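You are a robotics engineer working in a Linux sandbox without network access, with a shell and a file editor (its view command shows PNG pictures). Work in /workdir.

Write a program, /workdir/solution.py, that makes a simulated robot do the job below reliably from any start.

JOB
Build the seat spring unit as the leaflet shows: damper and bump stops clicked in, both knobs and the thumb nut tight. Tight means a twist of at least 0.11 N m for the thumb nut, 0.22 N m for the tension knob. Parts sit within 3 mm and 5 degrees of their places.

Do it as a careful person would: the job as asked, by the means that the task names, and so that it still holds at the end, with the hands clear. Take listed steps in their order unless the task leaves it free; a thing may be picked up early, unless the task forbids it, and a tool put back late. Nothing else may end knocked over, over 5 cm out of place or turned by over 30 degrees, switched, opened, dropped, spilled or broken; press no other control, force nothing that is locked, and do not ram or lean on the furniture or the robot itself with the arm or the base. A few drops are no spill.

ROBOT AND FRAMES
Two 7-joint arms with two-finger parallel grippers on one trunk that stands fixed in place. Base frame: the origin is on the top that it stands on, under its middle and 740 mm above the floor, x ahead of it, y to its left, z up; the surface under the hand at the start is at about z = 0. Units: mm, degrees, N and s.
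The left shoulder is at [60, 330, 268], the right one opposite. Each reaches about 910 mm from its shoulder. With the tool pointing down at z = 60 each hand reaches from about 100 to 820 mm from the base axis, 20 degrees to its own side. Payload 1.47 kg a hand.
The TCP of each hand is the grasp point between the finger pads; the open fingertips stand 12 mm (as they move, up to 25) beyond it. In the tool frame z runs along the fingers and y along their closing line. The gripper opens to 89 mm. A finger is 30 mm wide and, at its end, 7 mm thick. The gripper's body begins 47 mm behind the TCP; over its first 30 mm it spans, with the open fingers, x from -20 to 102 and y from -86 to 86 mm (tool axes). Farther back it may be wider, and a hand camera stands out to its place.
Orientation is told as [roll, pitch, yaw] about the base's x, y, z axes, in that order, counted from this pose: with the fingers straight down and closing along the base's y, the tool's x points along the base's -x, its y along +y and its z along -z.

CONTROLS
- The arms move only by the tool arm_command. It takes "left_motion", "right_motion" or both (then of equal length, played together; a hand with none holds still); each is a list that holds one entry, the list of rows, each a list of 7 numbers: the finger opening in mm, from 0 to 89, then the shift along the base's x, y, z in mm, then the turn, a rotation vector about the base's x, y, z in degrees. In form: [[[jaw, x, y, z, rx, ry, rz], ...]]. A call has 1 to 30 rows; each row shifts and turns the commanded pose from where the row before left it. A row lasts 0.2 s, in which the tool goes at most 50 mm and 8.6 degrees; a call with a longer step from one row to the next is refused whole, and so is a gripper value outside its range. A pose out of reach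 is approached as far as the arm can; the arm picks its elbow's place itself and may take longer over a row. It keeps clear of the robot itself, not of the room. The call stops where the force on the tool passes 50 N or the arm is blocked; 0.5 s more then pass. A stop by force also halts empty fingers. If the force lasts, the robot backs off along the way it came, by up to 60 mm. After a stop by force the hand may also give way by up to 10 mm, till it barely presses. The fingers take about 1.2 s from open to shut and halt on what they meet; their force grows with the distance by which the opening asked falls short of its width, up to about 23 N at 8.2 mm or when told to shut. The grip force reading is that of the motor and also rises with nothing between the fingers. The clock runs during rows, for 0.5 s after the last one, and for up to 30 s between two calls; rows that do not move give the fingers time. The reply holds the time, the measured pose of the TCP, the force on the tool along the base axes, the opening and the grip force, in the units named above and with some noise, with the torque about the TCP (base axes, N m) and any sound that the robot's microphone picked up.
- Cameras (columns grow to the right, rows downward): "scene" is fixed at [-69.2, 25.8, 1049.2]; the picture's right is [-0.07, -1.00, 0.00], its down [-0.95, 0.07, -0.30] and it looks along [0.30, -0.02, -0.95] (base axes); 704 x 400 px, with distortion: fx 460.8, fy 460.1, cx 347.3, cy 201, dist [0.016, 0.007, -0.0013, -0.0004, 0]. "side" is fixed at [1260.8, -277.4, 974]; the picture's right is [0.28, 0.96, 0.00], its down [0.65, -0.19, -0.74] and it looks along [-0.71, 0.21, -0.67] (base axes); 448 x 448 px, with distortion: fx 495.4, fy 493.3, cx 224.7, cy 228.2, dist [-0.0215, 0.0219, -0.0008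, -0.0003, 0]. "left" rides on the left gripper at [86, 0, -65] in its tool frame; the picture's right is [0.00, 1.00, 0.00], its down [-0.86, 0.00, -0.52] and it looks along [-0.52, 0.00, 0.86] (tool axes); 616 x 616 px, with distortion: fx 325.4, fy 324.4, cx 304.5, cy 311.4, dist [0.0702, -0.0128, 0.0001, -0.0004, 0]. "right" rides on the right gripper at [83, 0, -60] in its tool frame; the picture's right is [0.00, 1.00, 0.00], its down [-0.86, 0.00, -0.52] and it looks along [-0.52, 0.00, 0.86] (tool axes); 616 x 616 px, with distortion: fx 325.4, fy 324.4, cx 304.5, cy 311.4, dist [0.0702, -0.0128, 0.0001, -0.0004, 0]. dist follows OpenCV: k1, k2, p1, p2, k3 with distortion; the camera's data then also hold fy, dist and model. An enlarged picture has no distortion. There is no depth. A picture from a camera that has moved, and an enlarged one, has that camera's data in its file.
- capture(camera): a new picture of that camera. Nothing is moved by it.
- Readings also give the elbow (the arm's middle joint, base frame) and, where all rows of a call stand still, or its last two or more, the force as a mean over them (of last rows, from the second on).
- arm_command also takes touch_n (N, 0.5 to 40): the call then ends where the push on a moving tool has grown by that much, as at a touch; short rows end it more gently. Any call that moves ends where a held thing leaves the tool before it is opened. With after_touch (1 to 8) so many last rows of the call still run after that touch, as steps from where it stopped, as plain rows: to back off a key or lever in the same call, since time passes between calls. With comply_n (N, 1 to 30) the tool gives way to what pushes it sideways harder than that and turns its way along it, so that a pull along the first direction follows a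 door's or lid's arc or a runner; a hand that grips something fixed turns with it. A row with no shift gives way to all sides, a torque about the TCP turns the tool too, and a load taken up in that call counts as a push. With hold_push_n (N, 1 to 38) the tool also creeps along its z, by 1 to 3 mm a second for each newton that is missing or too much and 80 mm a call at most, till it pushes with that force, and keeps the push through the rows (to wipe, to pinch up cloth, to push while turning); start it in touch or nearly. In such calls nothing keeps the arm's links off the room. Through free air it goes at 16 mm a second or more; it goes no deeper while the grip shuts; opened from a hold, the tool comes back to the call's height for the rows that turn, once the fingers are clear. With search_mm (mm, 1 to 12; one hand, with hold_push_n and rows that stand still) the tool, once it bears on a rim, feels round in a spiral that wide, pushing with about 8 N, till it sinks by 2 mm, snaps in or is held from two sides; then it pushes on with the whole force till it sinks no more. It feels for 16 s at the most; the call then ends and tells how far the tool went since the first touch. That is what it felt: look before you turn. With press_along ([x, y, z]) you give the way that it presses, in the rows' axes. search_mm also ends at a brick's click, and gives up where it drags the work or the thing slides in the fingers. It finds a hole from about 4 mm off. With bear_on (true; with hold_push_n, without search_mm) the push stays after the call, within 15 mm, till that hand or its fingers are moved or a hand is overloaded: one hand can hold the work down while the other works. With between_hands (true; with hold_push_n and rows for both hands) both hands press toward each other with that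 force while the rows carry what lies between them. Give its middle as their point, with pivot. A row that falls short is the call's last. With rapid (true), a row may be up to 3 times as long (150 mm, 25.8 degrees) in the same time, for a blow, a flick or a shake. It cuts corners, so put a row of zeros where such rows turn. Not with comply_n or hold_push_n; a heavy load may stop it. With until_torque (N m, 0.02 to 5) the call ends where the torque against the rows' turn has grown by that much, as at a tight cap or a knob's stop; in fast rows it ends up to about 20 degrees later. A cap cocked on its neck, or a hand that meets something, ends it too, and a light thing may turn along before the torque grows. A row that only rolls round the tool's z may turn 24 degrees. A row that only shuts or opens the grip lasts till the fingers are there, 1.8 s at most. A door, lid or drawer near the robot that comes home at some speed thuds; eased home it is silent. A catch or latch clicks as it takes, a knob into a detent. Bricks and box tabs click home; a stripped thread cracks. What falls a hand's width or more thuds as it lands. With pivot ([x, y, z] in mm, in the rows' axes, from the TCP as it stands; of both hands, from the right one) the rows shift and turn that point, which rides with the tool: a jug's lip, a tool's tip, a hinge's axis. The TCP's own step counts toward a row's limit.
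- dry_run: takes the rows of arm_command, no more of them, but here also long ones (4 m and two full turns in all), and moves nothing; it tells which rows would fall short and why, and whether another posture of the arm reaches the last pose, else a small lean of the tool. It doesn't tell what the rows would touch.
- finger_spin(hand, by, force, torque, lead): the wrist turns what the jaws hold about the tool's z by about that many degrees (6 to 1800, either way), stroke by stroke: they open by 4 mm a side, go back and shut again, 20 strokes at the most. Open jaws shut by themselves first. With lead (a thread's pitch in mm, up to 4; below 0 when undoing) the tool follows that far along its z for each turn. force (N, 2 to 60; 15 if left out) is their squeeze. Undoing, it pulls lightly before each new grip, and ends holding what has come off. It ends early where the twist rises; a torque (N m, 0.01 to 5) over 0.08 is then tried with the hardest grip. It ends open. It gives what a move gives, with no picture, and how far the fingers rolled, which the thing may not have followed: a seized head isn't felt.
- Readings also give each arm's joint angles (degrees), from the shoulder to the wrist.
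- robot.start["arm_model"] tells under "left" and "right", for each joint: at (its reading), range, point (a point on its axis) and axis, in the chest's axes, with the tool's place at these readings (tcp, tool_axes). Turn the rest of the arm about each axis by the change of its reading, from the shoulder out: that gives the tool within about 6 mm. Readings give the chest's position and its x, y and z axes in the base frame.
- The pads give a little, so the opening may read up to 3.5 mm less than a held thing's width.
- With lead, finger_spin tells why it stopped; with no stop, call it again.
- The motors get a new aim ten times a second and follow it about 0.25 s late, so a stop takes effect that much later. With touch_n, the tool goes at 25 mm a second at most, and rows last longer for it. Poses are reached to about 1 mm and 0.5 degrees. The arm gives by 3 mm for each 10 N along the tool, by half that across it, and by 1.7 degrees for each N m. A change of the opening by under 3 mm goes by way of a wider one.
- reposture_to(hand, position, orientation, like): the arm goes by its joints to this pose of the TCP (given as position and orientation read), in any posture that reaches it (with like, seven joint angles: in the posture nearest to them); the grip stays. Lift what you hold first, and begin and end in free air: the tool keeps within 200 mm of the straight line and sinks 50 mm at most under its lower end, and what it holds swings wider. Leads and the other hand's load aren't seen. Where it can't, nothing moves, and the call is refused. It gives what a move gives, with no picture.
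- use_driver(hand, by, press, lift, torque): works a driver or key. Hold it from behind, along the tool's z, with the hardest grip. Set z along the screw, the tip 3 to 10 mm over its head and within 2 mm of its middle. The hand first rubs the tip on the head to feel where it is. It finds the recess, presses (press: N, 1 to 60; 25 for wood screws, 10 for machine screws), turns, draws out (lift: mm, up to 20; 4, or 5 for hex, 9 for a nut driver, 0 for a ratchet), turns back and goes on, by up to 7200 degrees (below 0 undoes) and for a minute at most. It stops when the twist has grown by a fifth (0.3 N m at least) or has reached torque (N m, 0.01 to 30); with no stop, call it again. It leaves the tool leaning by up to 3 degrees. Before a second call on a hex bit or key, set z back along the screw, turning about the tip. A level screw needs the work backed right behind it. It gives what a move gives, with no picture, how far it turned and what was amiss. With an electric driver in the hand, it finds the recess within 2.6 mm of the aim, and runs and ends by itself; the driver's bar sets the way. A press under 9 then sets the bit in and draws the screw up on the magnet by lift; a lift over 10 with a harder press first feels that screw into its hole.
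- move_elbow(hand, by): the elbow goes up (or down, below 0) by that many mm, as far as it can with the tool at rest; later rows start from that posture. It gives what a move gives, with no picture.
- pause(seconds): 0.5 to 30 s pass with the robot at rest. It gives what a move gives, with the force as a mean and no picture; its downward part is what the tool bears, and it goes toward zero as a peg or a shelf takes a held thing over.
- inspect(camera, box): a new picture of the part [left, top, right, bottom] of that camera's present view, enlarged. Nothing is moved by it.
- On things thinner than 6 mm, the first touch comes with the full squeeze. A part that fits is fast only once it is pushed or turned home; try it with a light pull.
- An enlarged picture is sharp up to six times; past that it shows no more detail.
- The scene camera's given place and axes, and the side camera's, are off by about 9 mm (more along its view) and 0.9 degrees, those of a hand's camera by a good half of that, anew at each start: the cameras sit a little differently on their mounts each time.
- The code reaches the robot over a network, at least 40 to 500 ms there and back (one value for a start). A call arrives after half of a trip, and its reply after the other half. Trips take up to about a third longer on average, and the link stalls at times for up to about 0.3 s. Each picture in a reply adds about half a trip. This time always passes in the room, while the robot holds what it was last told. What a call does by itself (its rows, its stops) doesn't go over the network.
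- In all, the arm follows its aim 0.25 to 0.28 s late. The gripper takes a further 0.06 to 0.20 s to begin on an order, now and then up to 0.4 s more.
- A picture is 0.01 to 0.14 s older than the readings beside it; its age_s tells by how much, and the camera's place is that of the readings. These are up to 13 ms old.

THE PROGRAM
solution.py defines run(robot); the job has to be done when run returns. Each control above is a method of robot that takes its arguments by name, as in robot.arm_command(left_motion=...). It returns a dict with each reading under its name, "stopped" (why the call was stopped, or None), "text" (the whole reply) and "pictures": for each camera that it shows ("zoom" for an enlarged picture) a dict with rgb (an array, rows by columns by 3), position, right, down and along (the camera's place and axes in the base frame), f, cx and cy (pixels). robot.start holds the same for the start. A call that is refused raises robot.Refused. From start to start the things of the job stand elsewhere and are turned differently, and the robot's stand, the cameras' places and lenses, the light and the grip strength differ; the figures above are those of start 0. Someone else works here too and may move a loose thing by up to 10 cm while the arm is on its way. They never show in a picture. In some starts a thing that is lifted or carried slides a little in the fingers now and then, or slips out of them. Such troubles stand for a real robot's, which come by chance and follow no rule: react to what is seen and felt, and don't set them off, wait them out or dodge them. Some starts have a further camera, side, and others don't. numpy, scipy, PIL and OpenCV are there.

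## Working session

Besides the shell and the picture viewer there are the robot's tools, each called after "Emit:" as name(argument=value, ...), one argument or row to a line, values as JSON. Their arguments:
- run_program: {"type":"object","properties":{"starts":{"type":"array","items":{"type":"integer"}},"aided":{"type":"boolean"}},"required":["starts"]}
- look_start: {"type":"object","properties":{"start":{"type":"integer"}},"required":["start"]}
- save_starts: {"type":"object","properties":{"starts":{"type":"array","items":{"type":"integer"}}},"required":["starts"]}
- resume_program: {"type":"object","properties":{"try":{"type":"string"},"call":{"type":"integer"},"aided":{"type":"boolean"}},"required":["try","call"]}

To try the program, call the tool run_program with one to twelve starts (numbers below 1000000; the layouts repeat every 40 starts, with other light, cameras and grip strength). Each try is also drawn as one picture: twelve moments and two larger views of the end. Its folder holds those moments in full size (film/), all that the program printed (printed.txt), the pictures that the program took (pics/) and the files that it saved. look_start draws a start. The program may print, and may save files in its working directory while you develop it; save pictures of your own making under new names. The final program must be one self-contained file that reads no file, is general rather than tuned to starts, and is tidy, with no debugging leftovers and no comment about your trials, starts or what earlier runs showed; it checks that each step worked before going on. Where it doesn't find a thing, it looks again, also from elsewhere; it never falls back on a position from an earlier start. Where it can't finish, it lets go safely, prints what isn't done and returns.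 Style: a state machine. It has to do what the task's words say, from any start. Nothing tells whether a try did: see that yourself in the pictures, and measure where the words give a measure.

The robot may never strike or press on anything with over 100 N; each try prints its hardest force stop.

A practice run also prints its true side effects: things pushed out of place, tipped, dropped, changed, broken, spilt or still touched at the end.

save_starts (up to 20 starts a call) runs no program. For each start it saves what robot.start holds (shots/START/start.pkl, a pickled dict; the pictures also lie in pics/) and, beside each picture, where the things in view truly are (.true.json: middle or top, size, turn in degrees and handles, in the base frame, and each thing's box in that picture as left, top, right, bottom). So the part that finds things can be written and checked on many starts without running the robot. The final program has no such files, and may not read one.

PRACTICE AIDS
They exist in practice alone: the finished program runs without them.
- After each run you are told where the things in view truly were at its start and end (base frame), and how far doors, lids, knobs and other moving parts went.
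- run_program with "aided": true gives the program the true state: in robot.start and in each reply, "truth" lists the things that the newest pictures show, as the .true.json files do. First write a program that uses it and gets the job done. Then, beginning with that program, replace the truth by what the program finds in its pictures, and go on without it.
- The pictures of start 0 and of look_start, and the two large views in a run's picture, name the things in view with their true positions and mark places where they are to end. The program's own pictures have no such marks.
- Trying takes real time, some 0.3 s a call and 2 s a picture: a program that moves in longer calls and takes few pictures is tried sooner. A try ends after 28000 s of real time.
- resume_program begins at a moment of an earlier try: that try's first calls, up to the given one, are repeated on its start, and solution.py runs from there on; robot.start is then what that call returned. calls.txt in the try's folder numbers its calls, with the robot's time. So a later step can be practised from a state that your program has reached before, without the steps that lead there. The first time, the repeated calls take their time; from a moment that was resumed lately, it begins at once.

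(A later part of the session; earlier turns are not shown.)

```bash
cd /workdir; cat src/f_find.py src/g_plan.py
```

```text
# ---------------------------------------------------------------- finding things

CELL = 3
GRID = np.stack(np.meshgrid(np.arange(-120, 1100, CELL), np.arange(-950, 950, CELL)), -1).astype(float)


def level(x):
    """The pose of a thing that stands at x[0], x[1] on the table and is turned by x[2]."""
    return pose([x[0], x[1], 0], x[2] * Z)


def from_above(view, layer, free, height):
    """A layer of the picture as it lies on the grid at this height, and where the view shows the grid."""
    pixels = view.project(np.dstack([GRID, np.full(GRID.shape[:2], height)])).astype(np.float32)
    return [cv2.remap(image.astype(np.float32), pixels, None, cv2.INTER_LINEAR) for image in (layer, free)]


def stencil(weigh, reach, yaw):
    """Weights on the grid's cells round a thing with this yaw; weigh(points) tells them in its own frame."""
    steps = np.arange(-(reach // CELL), reach // CELL + 1) * CELL
    points = np.stack(np.meshgrid(steps, steps, [0.0]), -1).reshape(-1, 3)
    return weigh(apply(pose(turn=-yaw * Z), points)).reshape(len(steps), -1).astype(np.float32)


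def peaks(scores, yaws, count, apart):
    """The best few (score, x, y, yaw) from one score map for each yaw."""
    best, found = np.max(scores, 0), []
    for _ in range(count):
        cell = np.unravel_index(best.argmax(), best.shape)
        found.append((best[cell], *GRID[cell], yaws[np.argmax([score[cell] for score in scores])]))
        best[np.linalg.norm(GRID - GRID[cell], axis=2) < apart] = -np.inf
    return found


def base_pattern(points):
    """How bright the base looks from above: a dark plate with a bright ring between two labels."""
    x, y = abs(points[:, :2].T)
    bright = ((x < 35) & (abs(y - 38) < 6.5)) | (abs(np.hypot(x, y) - 16) < 3)
    pattern = np.where(bright, 2.0, np.where((x < 140) & (y < 50), -1, 1)) * ((x < 158) & (y < 68))
    return (pattern - pattern.sum() / (pattern != 0).sum() * (pattern != 0)) / abs(pattern).sum()


def fit_base(view, guess, reach):
    """The base's pose in one view, with its height left free to take up the camera's error, and its support."""
    middle = apply(guess, PLATE_TOP * Z)
    outline = Outline(view, BASE, guess)
    if outline.share_seen < 0.5:
        return guess, 0.0
    guess = shifted(guess, view.on_level([view.project(middle) + outline.best_shift(reach)], PLATE_TOP)[0] - middle)
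    x, support = align([view], BASE, lambda x, _: shifted(guess, x[:3]) @ pose(turn=x[3:]), [15, 15, 15, 0.6, 0.6, 3],
                       [10, 8, 6, 4, 3, 2, 1.5])
    return shifted(guess, x[:3]) @ pose(turn=x[3:]), support


def find_base(views):
    """The base's likeliest pose, or None."""
    yaws, found = np.arange(0, 180, 6), []
    stencils = [stencil(base_pattern, 172, yaw) for yaw in yaws]
    for view in views:
        brightness = np.log(view.rgb.mean(2) + 20)
        plan, seen = from_above(view, np.clip(brightness - np.median(brightness[view.free()]), -0.6, 0.4), view.free(), 12)
        for _, *x in peaks([cv2.filter2D(plan * seen, -1, weights) for weights in stencils], yaws, 2, 60):
            found.append((fit_base(view, level(x), 6)[1], level(x)))
    support, place = max(found, key=lambda pair: pair[0])
    return place if support > 0.5 else None


def calibrate(arm, views, base):
    """Corrects the arm's camera mount and colour from views of the base; gives the base's pose and the support."""
    seen = [(view, *fit_base(view, base, 25)) for view in views]
    seen = [(view, place) for view, place, support in seen if support > 0.45]
    if not seen:
        return base, 0.0
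    slopes = np.vstack([np.c_[np.eye(3, 2), -view.pose[:3, :3]] for view, _ in seen] + [np.c_[np.zeros((3, 2)), 0.15 * np.eye(3)]])
    misses = np.concatenate([place[:3, 3] - base[:3, 3] for _, place in seen] + [np.zeros(3)])
    coarse = np.linalg.lstsq(slopes, misses, rcond=None)[0]
    turn = np.median([wrap(bearing(place[:, 0]) - bearing(base[:, 0])) for _, place in seen])
    mount = arm.mount @ pose(coarse[2:])
    arm.mount = mount

    def model(x, view):
        return view.pose @ inverse(view.tool @ mount @ pose(x[3:6], x[6:9])) @ base @ level(x)

    x, support = align([view for view, _ in seen], BASE, model, [5, 5, 1, 5, 5, 5, 0.6, 0.6, 0.6], [5, 4, 3, 2, 1.5, 1, 0.7],
                       start=np.r_[coarse[:2] @ base[:2, :2], turn, np.zeros(6)])
    arm.mount, base = mount @ pose(x[3:6], x[6:9]), base @ level(x)
    around = apply(base, np.c_[plate(330, 150, 50).repeat(1, 0), np.zeros(8)])
    around = np.vstack([np.linspace(a, b, 15) for a, b in zip(around, np.roll(around, 1, 0))])
    colours = np.vstack([np.exp(view.sample(view.project(around)[view.shows(view.project(around)) & ~view.behind_hand(around)], 2)) - 40
                         for view, _ in seen])
    arm.white = np.median(colours / colours[:, 1:2], 0)
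    return base, support


def leaflet_pose(base, x):
    """The leaflet's pose, told from the base: on which side, how far off, how far along and how much turned."""
    return base @ pose(turn=x[0] * Z) @ level(x[1:]) @ pose(turn=90 * X)


def find_leaflet(views, base):
    """The pose of the leaflet, which stands beside the base and faces it, or None."""
    rim = np.vstack([np.c_[line_points(a, b, 20)[:, :2], np.tile(unit(b - a)[::-1] * [1, -1], (len(line_points(a, b, 20)), 1))]
                     for a, b in zip(BOARD.solids[0].outline, np.roll(BOARD.solids[0].outline, -1, 0))])
    bands = [apply(BOARD_IN_LEAFLET, np.c_[rim[:, :2] + out * rim[:, 2:], np.zeros(len(rim))]) for out in (-7, 12, -50)]
    tries = np.array(list(itertools.product((90, -90), range(60, 260, 8), range(-200, 201, 12), range(-28, 29, 4))))
    places = np.array([leaflet_pose(base, x) for x in tries])
    total, count = np.zeros(len(tries)), np.zeros(len(tries))
    for view in views:
        grey = np.log(view.rgb.mean(2).astype(np.float32) + 20)
        paper = cv2.blur(cv2.dilate(grey, np.ones((3, 3))), (3, 3))
        printed = cv2.blur(np.minimum(cv2.dilate(grey, np.ones((7, 7))) - grey, 0.4), (21, 21))
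        inner, outer, deep = (view.project(placed(places, band)).astype(np.float32) for band in bands)
        pick = functools.partial(cv2.remap, map2=None, interpolation=cv2.INTER_NEAREST)
        seen = pick(np.float32(view.free()), inner) * pick(np.float32(view.free()), outer)
        total += (seen * (np.clip(pick(paper, inner) - pick(paper, outer), -0.25, 0.25) + pick(printed, deep))).sum(1)
        count += seen.sum(1)
    best = tries[(total / (count + 40)).argmax()]
    x, support = align(views, BOARD, lambda x, _: leaflet_pose(base, [best[0], *x]) @ BOARD_IN_LEAFLET, [10, 10, 4],
                       [14, 10, 7, 5, 3], start=best[1:])
    return leaflet_pose(base, [best[0], *x]) if support > 0.3 else None


def colour_map(views, colour, height, things):
    """For each cell of the grid, the share of the views that show this colour there."""
    total, count = 0.0, 0.0
    for view in views:
        free = view.free(things)
        layer, seen = from_above(view, view.coloured(colour) & free, free, height)
        total, count = total + layer, count + seen
    return total / np.maximum(count, 1)


def spots(views, shape, colour, things, yaws=(0,), count=6):
    """Where patches of this colour lie that are about as large as the shape, as (score, x, y, yaw)."""
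    height = min(0.6 * shape.high[2], 40)

    def weigh(points):
        gap = np.min([shape.distance(points + z * Z, 15) for z in np.linspace(1, shape.high[2] - 1, 5)], 0)
        inside, ring = gap < 0.5, (gap > 5) & (gap < 14) & (np.linalg.norm(points, axis=1) > shape.high[1])
        return inside / inside.sum() - 0.7 * ring / ring.sum()

    layer = colour_map(views, colour, height, things)
    scores = [cv2.filter2D(layer, -1, stencil(weigh, np.hypot(*shape.high[:2]) + 15, yaw)) for yaw in yaws]
    return [spot for spot in peaks(scores, yaws, count, shape.high[1] + 10) if spot[0] > 0.1]


def overlap(views, shape, place, colour, things):
    """How well the shape covers the patch of this colour that it lies on, from 0 to 1."""
    both = either = 0.0
    for view in views:
        scale = view.scale(apply(place, shape.middle))
        inside, free = view.silhouette(shape, place), view.free(things)
        window = cv2.dilate(inside, np.ones((int(20 * scale) + 1,) * 2)) > 0
        patch = view.coloured(colour) & free & window
        both += (patch & (inside > 0)).sum() / scale
        either += (patch | (free & (inside > 0))).sum() / scale
    return both / max(either, 200)


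def resting(shape, place, tilt, heading, floor=0.0):
    """The pose of a shape that lies on the floor with its middle over the place and its top toward the heading."""
    turn = pose(turn=heading * Z) @ pose(turn=tilt * Y)
    lowest = min(apply(turn, hull)[:, 2].min() for hull in shape.hulls)
    return shifted(turn, np.r_[place[:2] - apply(turn, shape.middle)[:2], floor - lowest])


def refine(views, shape, place, things, spread, reaches):
    """Fits the pose: shifts along the base's axes and turns about them, round the shape's middle."""
    middle = apply(place, shape.middle)

    def model(x, _=None):
        return pose(middle + x[:3], x[3:]) @ shifted(place, -middle)

    x, support = align(views, shape, model, np.maximum(spread, 1e-3), reaches, things)
    return model(x), support


def slid(view, shape, place, things, reach):
    """Slides the shape over the table to where its outline fits the view best; gives the pose and the contrast."""
    middle, outline = apply(place, shape.middle), Outline(view, shape, place, things)
    if len(outline.points) < 12:
        return place, 0.0
    shift = outline.best_shift(reach)
    contrast = outline.contrast((outline.pixels + shift)[:, None], 0.6 * outline.scale).mean()
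    return shifted(place, view.on_level([view.project(middle) + shift], middle[2])[0] - middle), contrast


def showing(views, point, things, count=3):
    """The sharpest few views that show the point."""
    def shown(view):
        pixel = view.project(point)
        return view.shows(pixel, 12) and view.free(things)[int(pixel[1]), int(pixel[0])]

    return sorted(filter(shown, views), key=lambda view: -view.scale(point))[:count]


def examine(views, kind, place, things, tilts, floor=0.0):
    """How a round part lies near this place, out of these tilts: its pose and how well that fits, from 0 to 1."""
    views = showing(views, np.r_[place[:2], floor + min(0.6 * kind.shape.high[2], 40)], things)
    if not views:
        return None, 0.0
    tries = []
    for tilt in tilts:
        for heading in range(0, 360, 20) if tilt % 180 else (0, 20, 40) if kind is KNOB else (0,):
            guess, contrast = slid(views[0], kind.shape, resting(kind.shape, place, tilt, heading, floor), things, 14)
            tries.append((contrast + overlap(views, kind.shape, guess, kind.colour, things), tilt, guess))
    found = []
    for _, tilt, guess in sorted(tries, key=lambda entry: -entry[0])[:4]:
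        turn = 10 if tilt % 180 or kind is KNOB else 0
        guess, support = refine(views, kind.shape, guess, things, [4, 4, 0, 0, 0, turn], [4, 3, 2, 1.2, 0.8])
        found.append((guess, (support + overlap(views, kind.shape, guess, kind.colour, things)) / 2))
    return max(found, key=lambda pair: pair[1])


# ---------------------------------------------------------------- planning how to hold a part

GAP = 12  # how much wider than a part the fingers stand while they pass it
DROPS = {CUP: (0, 12, 24, 30, 36, 42, 48), SPRING: (0, 10, 20)}  # how far above its place a part may be let slide down its post


@dataclass
class Pinch:
    """A way to hold a part: the part's pose in the tool's frame, the opening, and how poor a hold it is."""
    hold: np.ndarray
    width: float
    cost: float


@dataclass
class Station:
    """Where the hand takes or leaves a part, how high above that it hovers first, and in which posture."""
    tool: np.ndarray
    rise: float
    joints: np.ndarray
    drop: float
    cost: float


@dataclass
class Plan:
    arm: Arm
    pinch: Pinch
    pick: Station
    place: Station
    seat: float  # None where the part is only set down elsewhere on the table

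    @property
    def cost(self):
        return self.pinch.cost + self.pick.cost + self.place.cost


def only_pads_touch(kind, pinch):
    part = [Thing(kind.name, kind.shape, pinch.hold)]
    return all(clearance(part, spheres[None, :, :3], spheres[:, 3])[0] > least for spheres, least in (
        (finger_spheres(pinch.width + GAP), 0.8), (finger_spheres(pinch.width + 3), 0.8), (hand_spheres(pinch.width), 2.5)))


def round_pinches(kind, lean):
    """A deep and a shallow hold on a round part, with the hand leaning so far about the closing line."""
    low, high, width = kind.band
    tip, found, kept = finger_tip(width), [], []
    for depth, aside in itertools.product((2, 4, 6, 8, 10, 13, 16), (0, 8, -8) if lean else (0,)):
        tool = pose((high - 2 if abs(lean) < 90 else low + 2) * Z, (180 + lean) * Y) @ pose([aside, 0, depth - tip])
        line = apply(inverse(tool), np.arange(low + 0.25, high, 0.5)[:, None] * Z)
        touch = 0.5 * ((abs(line[:, 0]) < 14) & (line[:, 2] < tip - 1)).sum()
        corner = apply(tool, [(15, 0, tip), (-15, 0, tip)])[:, 2].min()
        pinch = Pinch(inverse(tool), width, abs(lean) / 12 + max(14 - touch, 0) / 5 + abs(aside) / 16)
        if touch >= 5 and (corner > max(low - 3 * (kind in THREADS), 1.5) or abs(lean) > 40) and only_pads_touch(kind, pinch):
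            found.append((pinch.cost, -corner, pinch))
    for _, depth, pinch in sorted(found, key=lambda entry: entry[:2]):
        if not kept or -depth > kept[-1][0] + 3:
            kept.append((-depth, pinch))
    return [pinch for _, pinch in kept[:2]]


def bracket_pinches():
    """Holds across the bracket, with the hand leaning along it or rolled about it."""
    found = []
    for along, lean, roll, bite in itertools.product((0, 12, -12, 24, -24), (0, 8, -8, 16, -16),
                                                     (0, 6, -6, 12, -12, 18, -18, 24, -24), (5, 3.8)):
        sin, cos = abs(np.sin(np.radians(roll))), np.cos(np.radians(roll))
        width = 48 * cos + 6 * sin
        depth = 24 * sin - 3 * cos + bite - 15 * np.sin(np.radians(abs(lean)))
        tool = pose([along, 0, 3], roll * X) @ pose(turn=(180 + lean) * Y) @ pose((depth - finger_tip(width)) * Z)
        if not (lean and roll):
            found.append(Pinch(inverse(tool), width, abs(along) / 10 + abs(lean) / 4 + abs(roll) / 6 + 5 - bite))
    return found


@functools.cache
def pinches(kind):
    """The holds on this kind of part, best first."""
    if kind is BRACKET:
        found = [pinch for pinch in bracket_pinches() if only_pads_touch(kind, pinch)]
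    else:
        leans = [0] + [sense * lean for lean in (8, 16, 25, 35, 45, 55, 90, 135) for sense in (1, -1)]
        found = [pinch for lean in leans for pinch in round_pinches(kind, lean)]
    return sorted(found, key=lambda pinch: pinch.cost)


def spins(kind, place, free):
    """The part's pose turned about its own axis in all the ways that look the same to the fingers."""
    step = 180 if kind is BRACKET else 60 if kind is KNOB and not free else 15
    return np.array([place @ pose(turn=angle * Z) for angle in range(0, 360, step)])


def station(arm, part, pinch, places, clear_height, drops=(0,), beside=()):
    """The best tool pose that has the part at one of the places and can be reached from straight above, or None.

    The hand hovers with the part's frame at the clear height. It may come close to the things beside the place.
    """
    tools = places @ inverse(pinch.hold)
    tools = tools[(abs(tools[:, 2, 1]) < 0.25) & (tools[:, 2, 2] < -0.5)]
    opening, rise, best = pinch.width + GAP, clear_height - places[0, 2, 3], None
    tools = tools[np.minimum(arm.lowest(tools, opening), arm.lowest(tools, pinch.width)) + drops[-1] > 0.6] if len(tools) else tools
    if not len(tools):
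        return None
    joints, fine = arm.chain.solve(pose(rise * Z) @ tools)
    tools, joints = tools[fine], joints[fine]
    if not len(tools):
        return None
    lifts = np.unique(np.r_[drops, rise * np.array([0, 0.1, 0.22, 0.36, 0.55, 0.75, 1])])
    ladder = np.concatenate([pose(lift * Z) @ tools for lift in lifts])
    postures, fine = arm.chain.solve(ladder, np.tile(joints, (len(lifts), 1)))
    far, near = (np.where(fine, arm.room(postures, opening, skip), -1).reshape(len(lifts), -1)
                 for skip in ((part, *beside), (part,)))
    strain = arm.strain(postures).reshape(len(lifts), -1).max(0)
    for drop in drops:
        free, touching = far[lifts >= drop].min(0), near[lifts >= drop].min(0) < (3 if drop else 0.8)
        cost = np.where(touching | (free < 1.5), np.inf, strain + 12 / np.maximum(free, 1) + drop / 30)
        cost += np.maximum(8 - near[lifts >= drop + 12].min(0, initial=8), 0) / 4
        k = cost.argmin()
        if cost[k] < (best.cost if best else np.inf):
            best = Station(tools[k], rise, joints[k], drop, cost[k])
    return best


def pick_station(arm, part, pinch, things):
    top = apply(part.pose, part.shape.corners)[:, 2].max()
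    beside = [thing for thing in things if thing.shape is (RACK if part.kind is DAMPER else REST if part.kind is BRACKET else None)]
    return station(arm, part, pinch, spins(part.kind, part.pose, False), part.pose[2, 3] + max(100 - top, 80), beside=beside)


def seat_station(arm, part, pinch, base, seat, things):
    kind = part.kind
    beside = [thing for thing in things if thing is base or thing.seat is not None]
    return station(arm, part, pinch, spins(kind, base.pose @ pose([seat, 0, kind.height]), True), POST_TOP + 12,
                   DROPS.get(kind, (0,)), beside)


def plan_mounting(arms, part, base, seats, things, limit=np.inf):
    """The best way to take the part straight to one of the seats, or None."""
    best = None
    for pinch in pinches(part.kind):
        if pinch.cost + 0.8 >= (best.cost if best else limit):
            break
        if part.kind in THREADS and np.linalg.norm(pinch.hold[:2, 2:]) > 0.01:
            continue
        for arm in arms:
            pick = pick_station(arm, part, pinch, things)
            for seat in seats if pick else ():
                place = seat_station(arm, part, pinch, base, seat, things)
                if place and (not best or Plan(arm, pinch, pick, place, seat).cost < best.cost):
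                    best = Plan(arm, pinch, pick, place, seat)
    return best


def free_spots(things):
    """Places on the table between the things, with how far each is from the nearest of them."""
    loose = [thing for thing in things if thing.kind or thing.shape in (BASE, RACK, REST)]
    inside = cv2.convexHull(np.float32([thing.middle[:2] for thing in loose]))[:, 0].astype(float)
    points = GRID[::10, ::10].reshape(-1, 2)
    points = np.c_[points, np.full(len(points), 10)][polygon_distance(inside, points) < 0]
    gaps = np.min([clearance(things, points[:, None] + height * Z, np.zeros(1), 90) for height in (0, 80, 160)], 0)
    return points[gaps > 40], gaps[gaps > 40]


def plan_relay(arms, part, base, seats, things):
    """The best way to set the part down where, and how, it can be taken for mounting; or None."""
    kind, tilt, best = part.kind, angle_between(part.pose[:3, 2], Z), None
    spots, gaps = free_spots([thing for thing in things if thing is not part])
    upright = pinches(kind)[0]
    takers = [arm for arm in arms if any(seat_station(arm, part, upright, base, seat, things) for seat in seats)] or arms

    def awkward(arm):
        return np.maximum(abs(np.linalg.norm((spots - arm.chain.shoulder)[:, :2], axis=1) - 450) - 130, 0) / 30

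    ways = [(0, 3.0 * (kind is STOP))] + [(90, 3.0)] * (tilt > 60)
    for pinch, arm in itertools.product(pinches(kind), arms):
        if best and pinch.cost + 1.5 > best.cost:
            break
        pick = pick_station(arm, part, pinch, things)
        costs = np.min([awkward(taker) for taker in takers], 0) + awkward(arm) / 3 + (90 - gaps) / 20
        costs += np.linalg.norm(spots - part.middle, axis=1) / 500
        for k, (end_tilt, extra) in itertools.product(np.argsort(costs)[:3] if pick else (), ways):
            headings = range(0, 360, 30) if end_tilt else (0,)
            places = np.concatenate([spins(kind, resting(kind.shape, spots[k], end_tilt, h), True) for h in headings])
            place = station(arm, part, pinch, places, 100 + places[0, 2, 3])
            if place:
                place.cost += costs[k] + extra
                if not best or Plan(arm, pinch, pick, place, None).cost < best.cost:
                    best = Plan(arm, pinch, pick, place, None)
    return best


def make_plan(arms, part, base, seats, things):
    direct = plan_mounting(arms, part, base, seats, things)
    if direct and direct.cost < 8:
        return direct
    relay = plan_relay(arms, part, base, seats, things)
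    return relay if relay and (not direct or relay.cost + 4 < direct.cost) else direct
```

```bash
cd /workdir; for f in build.sh rec.py load.py fake.py x_survey.py t_parts.py t_plan.py mont.py; do echo "### $f"; cat dev/$f; done; ls; ls runs | head -40; ls start0/pics
```

```text
### build.sh
#!/bin/bash
# build.sh [extra dev files]: with arguments adds the recorder
cd /workdir
if [ $# = 0 ]; then cat src/*.py > solution.py; else cat src/*.py "$@" dev/rec.py > solution.py; fi
python -m py_compile solution.py
### rec.py

# ---- development recorder
import pickle as _pk, time as _tm, traceback as _tb
np.set_printoptions(precision=1, suppress=True, linewidth=200)
class _Rec:
    def __init__(s, robot):
        s._r, s.Refused, s.start, s.log = robot, robot.Refused, robot.start, []
        s._add('start', {}, robot.start)
    def _add(s, name, k, r):
        r = dict(r)
        if 'pictures' in r: r['pictures'] = {c: {a: b for a, b in p.items() if a != 'rgb'} for c, p in r['pictures'].items()}
        s.log.append((name, k, r))
    def __getattr__(s, name):
        def f(**k):
            try: r = getattr(s._r, name)(**k)
            except s.Refused as e:
                s.log.append((name, k, {'refused': str(e)})); raise
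            s._add(name, k, r); return r
        return f
_run = run
def run(robot):
    global REC
    REC = rec = _Rec(robot); t = _tm.time()
    try: _run(rec)
    except Exception: print(_tb.format_exc())
    finally:
        _pk.dump(rec.log, open('log.pkl', 'wb')); print('calls', len(rec.log), 'real', round(_tm.time() - t), 'cpu', round(_tm.process_time()), 'began', _tm.strftime('%H:%M:%S', _tm.gmtime(t)))
### load.py
import pickle,sys,time,glob,os
for f in sorted(glob.glob('/workdir/src/*.py')): exec(compile(open(f).read(),f,'exec'))
np.set_printoptions(precision=1,suppress=True,linewidth=200)
sys.path.insert(0,'/workdir/dev')
from mont import mont
TRUTH=pickle.load(open('/workdir/truth_all.pkl','rb'))
class Replay:
    class Refused(Exception): pass
    def __init__(s,d):
        if not os.path.isdir(d): d=sorted(glob.glob(f'/workdir/runs/{d}'))[-1]
        s.d=d; s.log=pickle.load(open(d+'/log.pkl','rb')); s.i=0; s.layout=int(d.split('start')[-1].split('_')[0])%40
        files=sorted(glob.glob(d+'/pics/*.png'),key=lambda f:int(os.path.basename(f).split('_')[0])); s.files={}
        later=[f for f in files if not os.path.basename(f).startswith('000')]
        for i,(n,k,r) in enumerate(s.log):
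            if i and 'pictures' in r and r['pictures']: s.files[i]=later.pop(0) if later else None
        s.start=s.log[0][2]
        for c,p in s.start['pictures'].items(): p['rgb']=np.zeros((616,616,3),np.uint8)
    def pic(s,i):
        (c,p),=s.log[i][2]['pictures'].items(); p=dict(p); p['rgb']=cv2.imread(s.files[i])[...,::-1]; return c,p
    def __getattr__(s,name):
        def f(**k):
            s.i+=1; n,kk,r=s.log[s.i]
            assert n==name,(s.i,n,name)
            if 'refused' in r: raise s.Refused(r['refused'])
            if s.i in s.files: c,p=s.pic(s.i); r=dict(r,pictures={c:p})
            return r
        return f
    def views(s,only=None):
        s.arms={h:Arm(s,h,[]) for h in HANDS}; V=[]
        for i,(n,k,r) in enumerate(s.log):
            if 'left_position' in r:
                for a in s.arms.values(): a.read(r)
            if i in s.files and (only is None or i in only): v=View(s.pic(i)[1],s.arms[k['camera']]); v.i=i; V.append(v)
        return V
    def truth(s):
        T={}
        for n,k,r in s.log:
            for t in r.get('truth',[]): T[(t['name'],tuple(t['centre']))]=t
        return list(T.values())
def show(ims,cols,size,labels=None,name='m'): cv2.imwrite(f'/workdir/pics/{name}.png',mont([np.ascontiguousarray(i[...,::-1]) if i.ndim==3 else cv2.cvtColor(i,cv2.COLOR_GRAY2BGR) for i in ims],cols,size,labels))
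def overlay(v,things,crop=False,size=600,gamma=.75):
    im=(255*(v.rgb/255.)**gamma).astype(np.uint8); P=np.vstack([np.zeros((0,2))]+[Outline(v,sh,pl).pixels for sh,pl in things]); lo=np.zeros(2,int)
    if crop and len(P): lo=np.maximum(P.min(0)-15,0).astype(int); hi=np.minimum(P.max(0)+15,v.size).astype(int); im=im[lo[1]:hi[1],lo[0]:hi[0]]
    k=size/max(im.shape[:2]); im=cv2.resize(im,None,fx=k,fy=k,interpolation=cv2.INTER_CUBIC)
    for p in (P-lo+.5)*k-.5: cv2.circle(im,(int(p[0]*16),int(p[1]*16)),10,(255,0,255),-1,cv2.LINE_AA,4)
    return im
### fake.py
import pickle,sys,time,glob
for f in sorted(glob.glob('/workdir/src/*.py')): exec(open(f).read())
np.set_printoptions(precision=1,suppress=True,linewidth=200)
class Fake:
    class Refused(Exception): pass
    def __init__(s,n):
        s.start=pickle.load(open(f'/workdir/shots/{n}/start.pkl','rb')); s.r=dict(s.start); s.n=0; s.verbose=True
        s.ch={h:Chain(s.start['arm_model'][h],pose([0,0,268]),1 if h=='left' else -1) for h in HANDS}
    def put(s,h,q):
        T=s.ch[h].forward(q[None])[0][0]; s.r=dict(s.r); s.r[h+'_joint angles']=np.degrees(q); s.r[h+'_position']=T[:3,3]
        s.r[h+'_orientation']=Rotation.from_matrix(T[:3,:3]*[-1,1,-1]).as_euler('xyz',degrees=True); s.n+=1; return s.r
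    def reposture_to(s,hand,position,orientation,like):
        if s.verbose: print(hand,np.array(position),np.array(orientation),np.array(like))
        return s.put(hand,np.radians(like))
    def arm_command(s,**k):
        for h in HANDS:
            if h+'_motion' in k:
                o=s.r[h+'_orientation']; T=tool_pose(s.r[h+'_position'],o[2],o[1],o[0])
                for r in k[h+'_motion'][0]: T[:3,3]+=r[1:4]; T[:3,:3]=pose(turn=r[4:])[:3,:3]@T[:3,:3]
                s.put(h,s.ch[h].solve(T[None],np.radians(s.r[h+'_joint angles']))[0][0]); s.r[h+'_width']=r[0]
        return s.r
    def capture(s,camera): return s.start
if __name__=='__main__':
    exec(open(sys.argv[1]).read())
    for n in sys.argv[2:]:
        t=time.time(); run(Fake(n)); print(time.time()-t)
### x_survey.py

def make_arms(robot):
    things = [Thing("clamp", CLAMP, pose()), Thing("pole", POLE, pose())]
    arms = [Arm(robot, name, things) for name in HANDS]
    for arm, other in zip(arms, arms[::-1]):
        arm.other = other
        things.append(Thing(f"{arm.name} column", COLUMN, pose(arm.chain.shoulder * [1, 1, 0])))
    return arms

def run(robot):
    arms = make_arms(robot)
    for arm in arms:
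        arm.glide(shifted(arm.pose, max(0, 380 - arm.pose[2, 3]) * Z))
    for arm in arms:
        arm.swing(arm.around(60, 450, 390, 15))
    for arm in arms:
        arm.look()
        for az in (25, -10, -45):
            arm.swing(arm.around(az, 470, 390, 15)); arm.look()
        arm.swing(arm.around(75, 330, 400))
### t_parts.py
import sys; sys.path.insert(0,'dev')
from load import *
TN={'spring':'coil spring','bracket':'seat bracket'}
def world(R):
    V=R.views(); th=R.arms['left'].things; R.arms['right'].things=th
    th+=[Thing("clamp", CLAMP, pose()), Thing("pole", POLE, pose())]+[Thing('col',COLUMN,pose(a.chain.shoulder*[1,1,0])) for a in R.arms.values()]
    V4=[V[i] for i in(2,3,6,7)]; f=R.d+'/cache.pkl'
    if not os.path.exists(f):
        base=find_base(V4)
        for a in R.arms.values(): base,s=calibrate(a,[v for v in V4 if v.arm is a],base)
        pickle.dump((base,find_leaflet(V4,base),[(a.mount,a.white) for a in R.arms.values()]),open(f,'wb'))
    base,L,M=pickle.load(open(f,'rb'))
    for a,m in zip(R.arms.values(),M): a.mount,a.white=m
    th+=[Thing('base',BASE,base),Thing('leaflet',LEAFLET,L)]
    return V,th
if __name__=='__main__':
  for n in map(int,sys.argv[1:]):
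    R=Replay(f'007_start{n}'); V,th=world(R); T=R.truth(); t=time.time(); V=[V[i] for i in(1,2,3,5,6,7)]
    for nm,sh,col in(('parts rack',RACK,'white'),('seat bracket',BRACKET.shape,'green'),('bracket rest',REST,'wood')):
        sp=spots(V,sh,col,th,np.arange(0,180,5),2); tt=[x for x in T if x['name']==nm]
        print(n,nm,np.array(sp).round(2).tolist(),[(x['centre'],x['yaw']) for x in tt])
        if sp: th.append(Thing(nm,sh,level(sp[0][1:])))
    for k in(SPRING,CUP,DAMPER,BUFFER,KNOB,STOP,NUT,BUSH):
        scr=[x for x in th if not(k is DAMPER and x.name=='parts rack')]; out=[]
        for sc,*x in spots(V,k.shape,k.colour,scr):
            P,s=examine(V,k,np.array(x),scr,(0,))
            if P is None: continue
            d=min((np.linalg.norm(P[:2,3]-q['centre'][:2]),q['tilt']) for q in T if q['name']==TN.get(k.name,k.name)); out.append((s,sc,d,P))
        out.sort(key=lambda o:-o[0]); print('  ',k.name,' | '.join(f'{s:.2f} ({sc:.2f}) d{d[0]:.0f}'+('L' if d[1] and d[0]<30 else '') for s,sc,d,P in out))
        th+=[Thing(k.name,k.shape,o[3]) for o in out[:k.count]]
    print(time.time()-t)
### t_plan.py
import sys; sys.path.insert(0,'dev')
from fake import *
TRUTH=pickle.load(open('/workdir/truth_all.pkl','rb'))
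TN={'coil spring':'spring','seat bracket':'bracket'}; K={k.name:k for k in LEAFLET_ORDER}
import os
EXTRA=pickle.load(open('/workdir/extra.pkl','rb')) if os.path.exists('/workdir/extra.pkl') else {}
def scene(n):
    r=Fake(n); r.verbose=False; th=[Thing("clamp", CLAMP, pose()), Thing("pole", POLE, pose())]; arms=[Arm(r,h,th) for h in HANDS]; arms[0].other,arms[1].other=arms[::-1]
    for a in arms: a.joints=a.chain.solve(a.around(75,330,400)[None])[0][0]; a.pose=a.around(75,330,400)
    T=list(TRUTH[n]); T+=[t for t in EXTRA.get(n,[]) if t['name'] not in[x['name'] for x in T]]
    for t in T:
        nm=TN.get(t['name'],t['name']); c=np.array(t['centre'],float); P=level([c[0],c[1],t['yaw']])
        if nm=='spring unit base': base=Thing('base',BASE,P); th.append(base)
        elif nm=='parts rack': th.append(Thing(nm,RACK,P))
        elif nm=='bracket rest': th.append(Thing(nm,REST,P))
        elif nm=='leaflet':
            v=unit(np.array([-P[1,0],P[0,0],0])); v*=np.sign(v@(c-base.pose[:3,3])); th.append(Thing(nm,LEAFLET,level([*(c-96.5*v)[:2],bearing(v)])@pose(turn=90*X)))
        elif nm=='bracket':
            top=t['foot_top_z'][1]; P=pose(c)@pose(turn=t['yaw']*Z)@pose(turn=(-t['tilt'] if t['tilt']>8 else 0)*X)@pose([0,0,-12]); P[2,3]+=max(0,-apply(P,BRACKET.shape.corners)[:,2].min()); th.append(Thing(nm,BRACKET.shape,P,BRACKET))
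        else: th.append(Thing(nm,K[nm].shape,resting(K[nm].shape,c,t['tilt'] if t['tilt']>20 else 0,t['yaw']),K[nm]))
    return arms,th,base
def desc(p): return f"{p.arm.name[0]} {p.cost:.1f}(t{angle_between(p.pinch.hold[:3,2],-Z):.0f}"+(f" d{p.place.drop}" if p.place.drop else "")+")"
if __name__=='__main__':
  for k in LEAFLET_ORDER: p=pinches(k); print(k.name,len(p),[(round(angle_between(q.hold[:3,2],-Z)),round(float(q.cost),1),round(float(apply(inverse(q.hold),finger_tip(q.width)*Z)[2]),1)) for q in p[:4]])
  for n in map(int,sys.argv[1:]):
    arms,th,base=scene(n); t=time.time(); out=[]
    for k in LEAFLET_ORDER:
        seats=list(k.seats)
        for part in [x for x in th if x.kind is k]:
            d=''
            for i in range(3):
                p=make_plan(arms,part,base,seats,th); d+=' '+(desc(p) if p else 'NONE')
                if not p or p.seat is not None: break
                part.pose=p.place.tool@p.pinch.hold; d+=' >'
            seat=p.seat if p and p.seat is not None else seats[0]; seats.remove(seat)
            if not p or p.cost>5.5 or '>' in d: out.append(k.name.split()[-1]+d)
            part.pose=base.pose@pose([seat,0,k.height]); part.seat=seat
    print(n,' | '.join(out),f'{time.time()-t:.0f}s',flush=True)
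### mont.py
import pickle,sys,cv2,numpy as np
def mont(ims,cols,size,labels=None):
    rows=(len(ims)+cols-1)//cols
    W=np.zeros((rows*size,cols*size,3),np.uint8)
    for i,im in enumerate(ims):
        k=size/max(im.shape[:2]); t=cv2.resize(im,None,fx=k,fy=k,interpolation=cv2.INTER_AREA if k<1 else cv2.INTER_CUBIC)[:size,:size]
        y,x=(i//cols)*size,(i%cols)*size
        W[y:y+t.shape[0],x:x+t.shape[1]]=t
        if labels: cv2.putText(W,str(labels[i]),(x+3,y+15),0,0.5,(255,0,255),1)
    return W
if __name__=='__main__':
    L=pickle.load(open(sys.argv[1],'rb')); cols,size=int(sys.argv[2]),int(sys.argv[3])
    idx=[int(a) for a in sys.argv[4:]] or range(len(L))
    cv2.imwrite('/workdir/pics/m.png',mont([L[i]['pic']['rgb'][...,::-1] for i in idx],cols,size,[f"{i} {L[i]['tag']}" for i in idx]))
__pycache__
dev
extra.pkl
pics
runs
shots
solution.py
src
start0
truth_all.pkl
003_start0
004_start0
005_start0
006_start0
007_start40
007_start41
007_start42
007_start43
007_start44
007_start45
007_start46
007_start47
007_start48
007_start49
007_start50
007_start51
000_left.json
000_left.png
000_right.json
000_right.png
000_scene.json
000_scene.png
000_side.json
000_side.png
```

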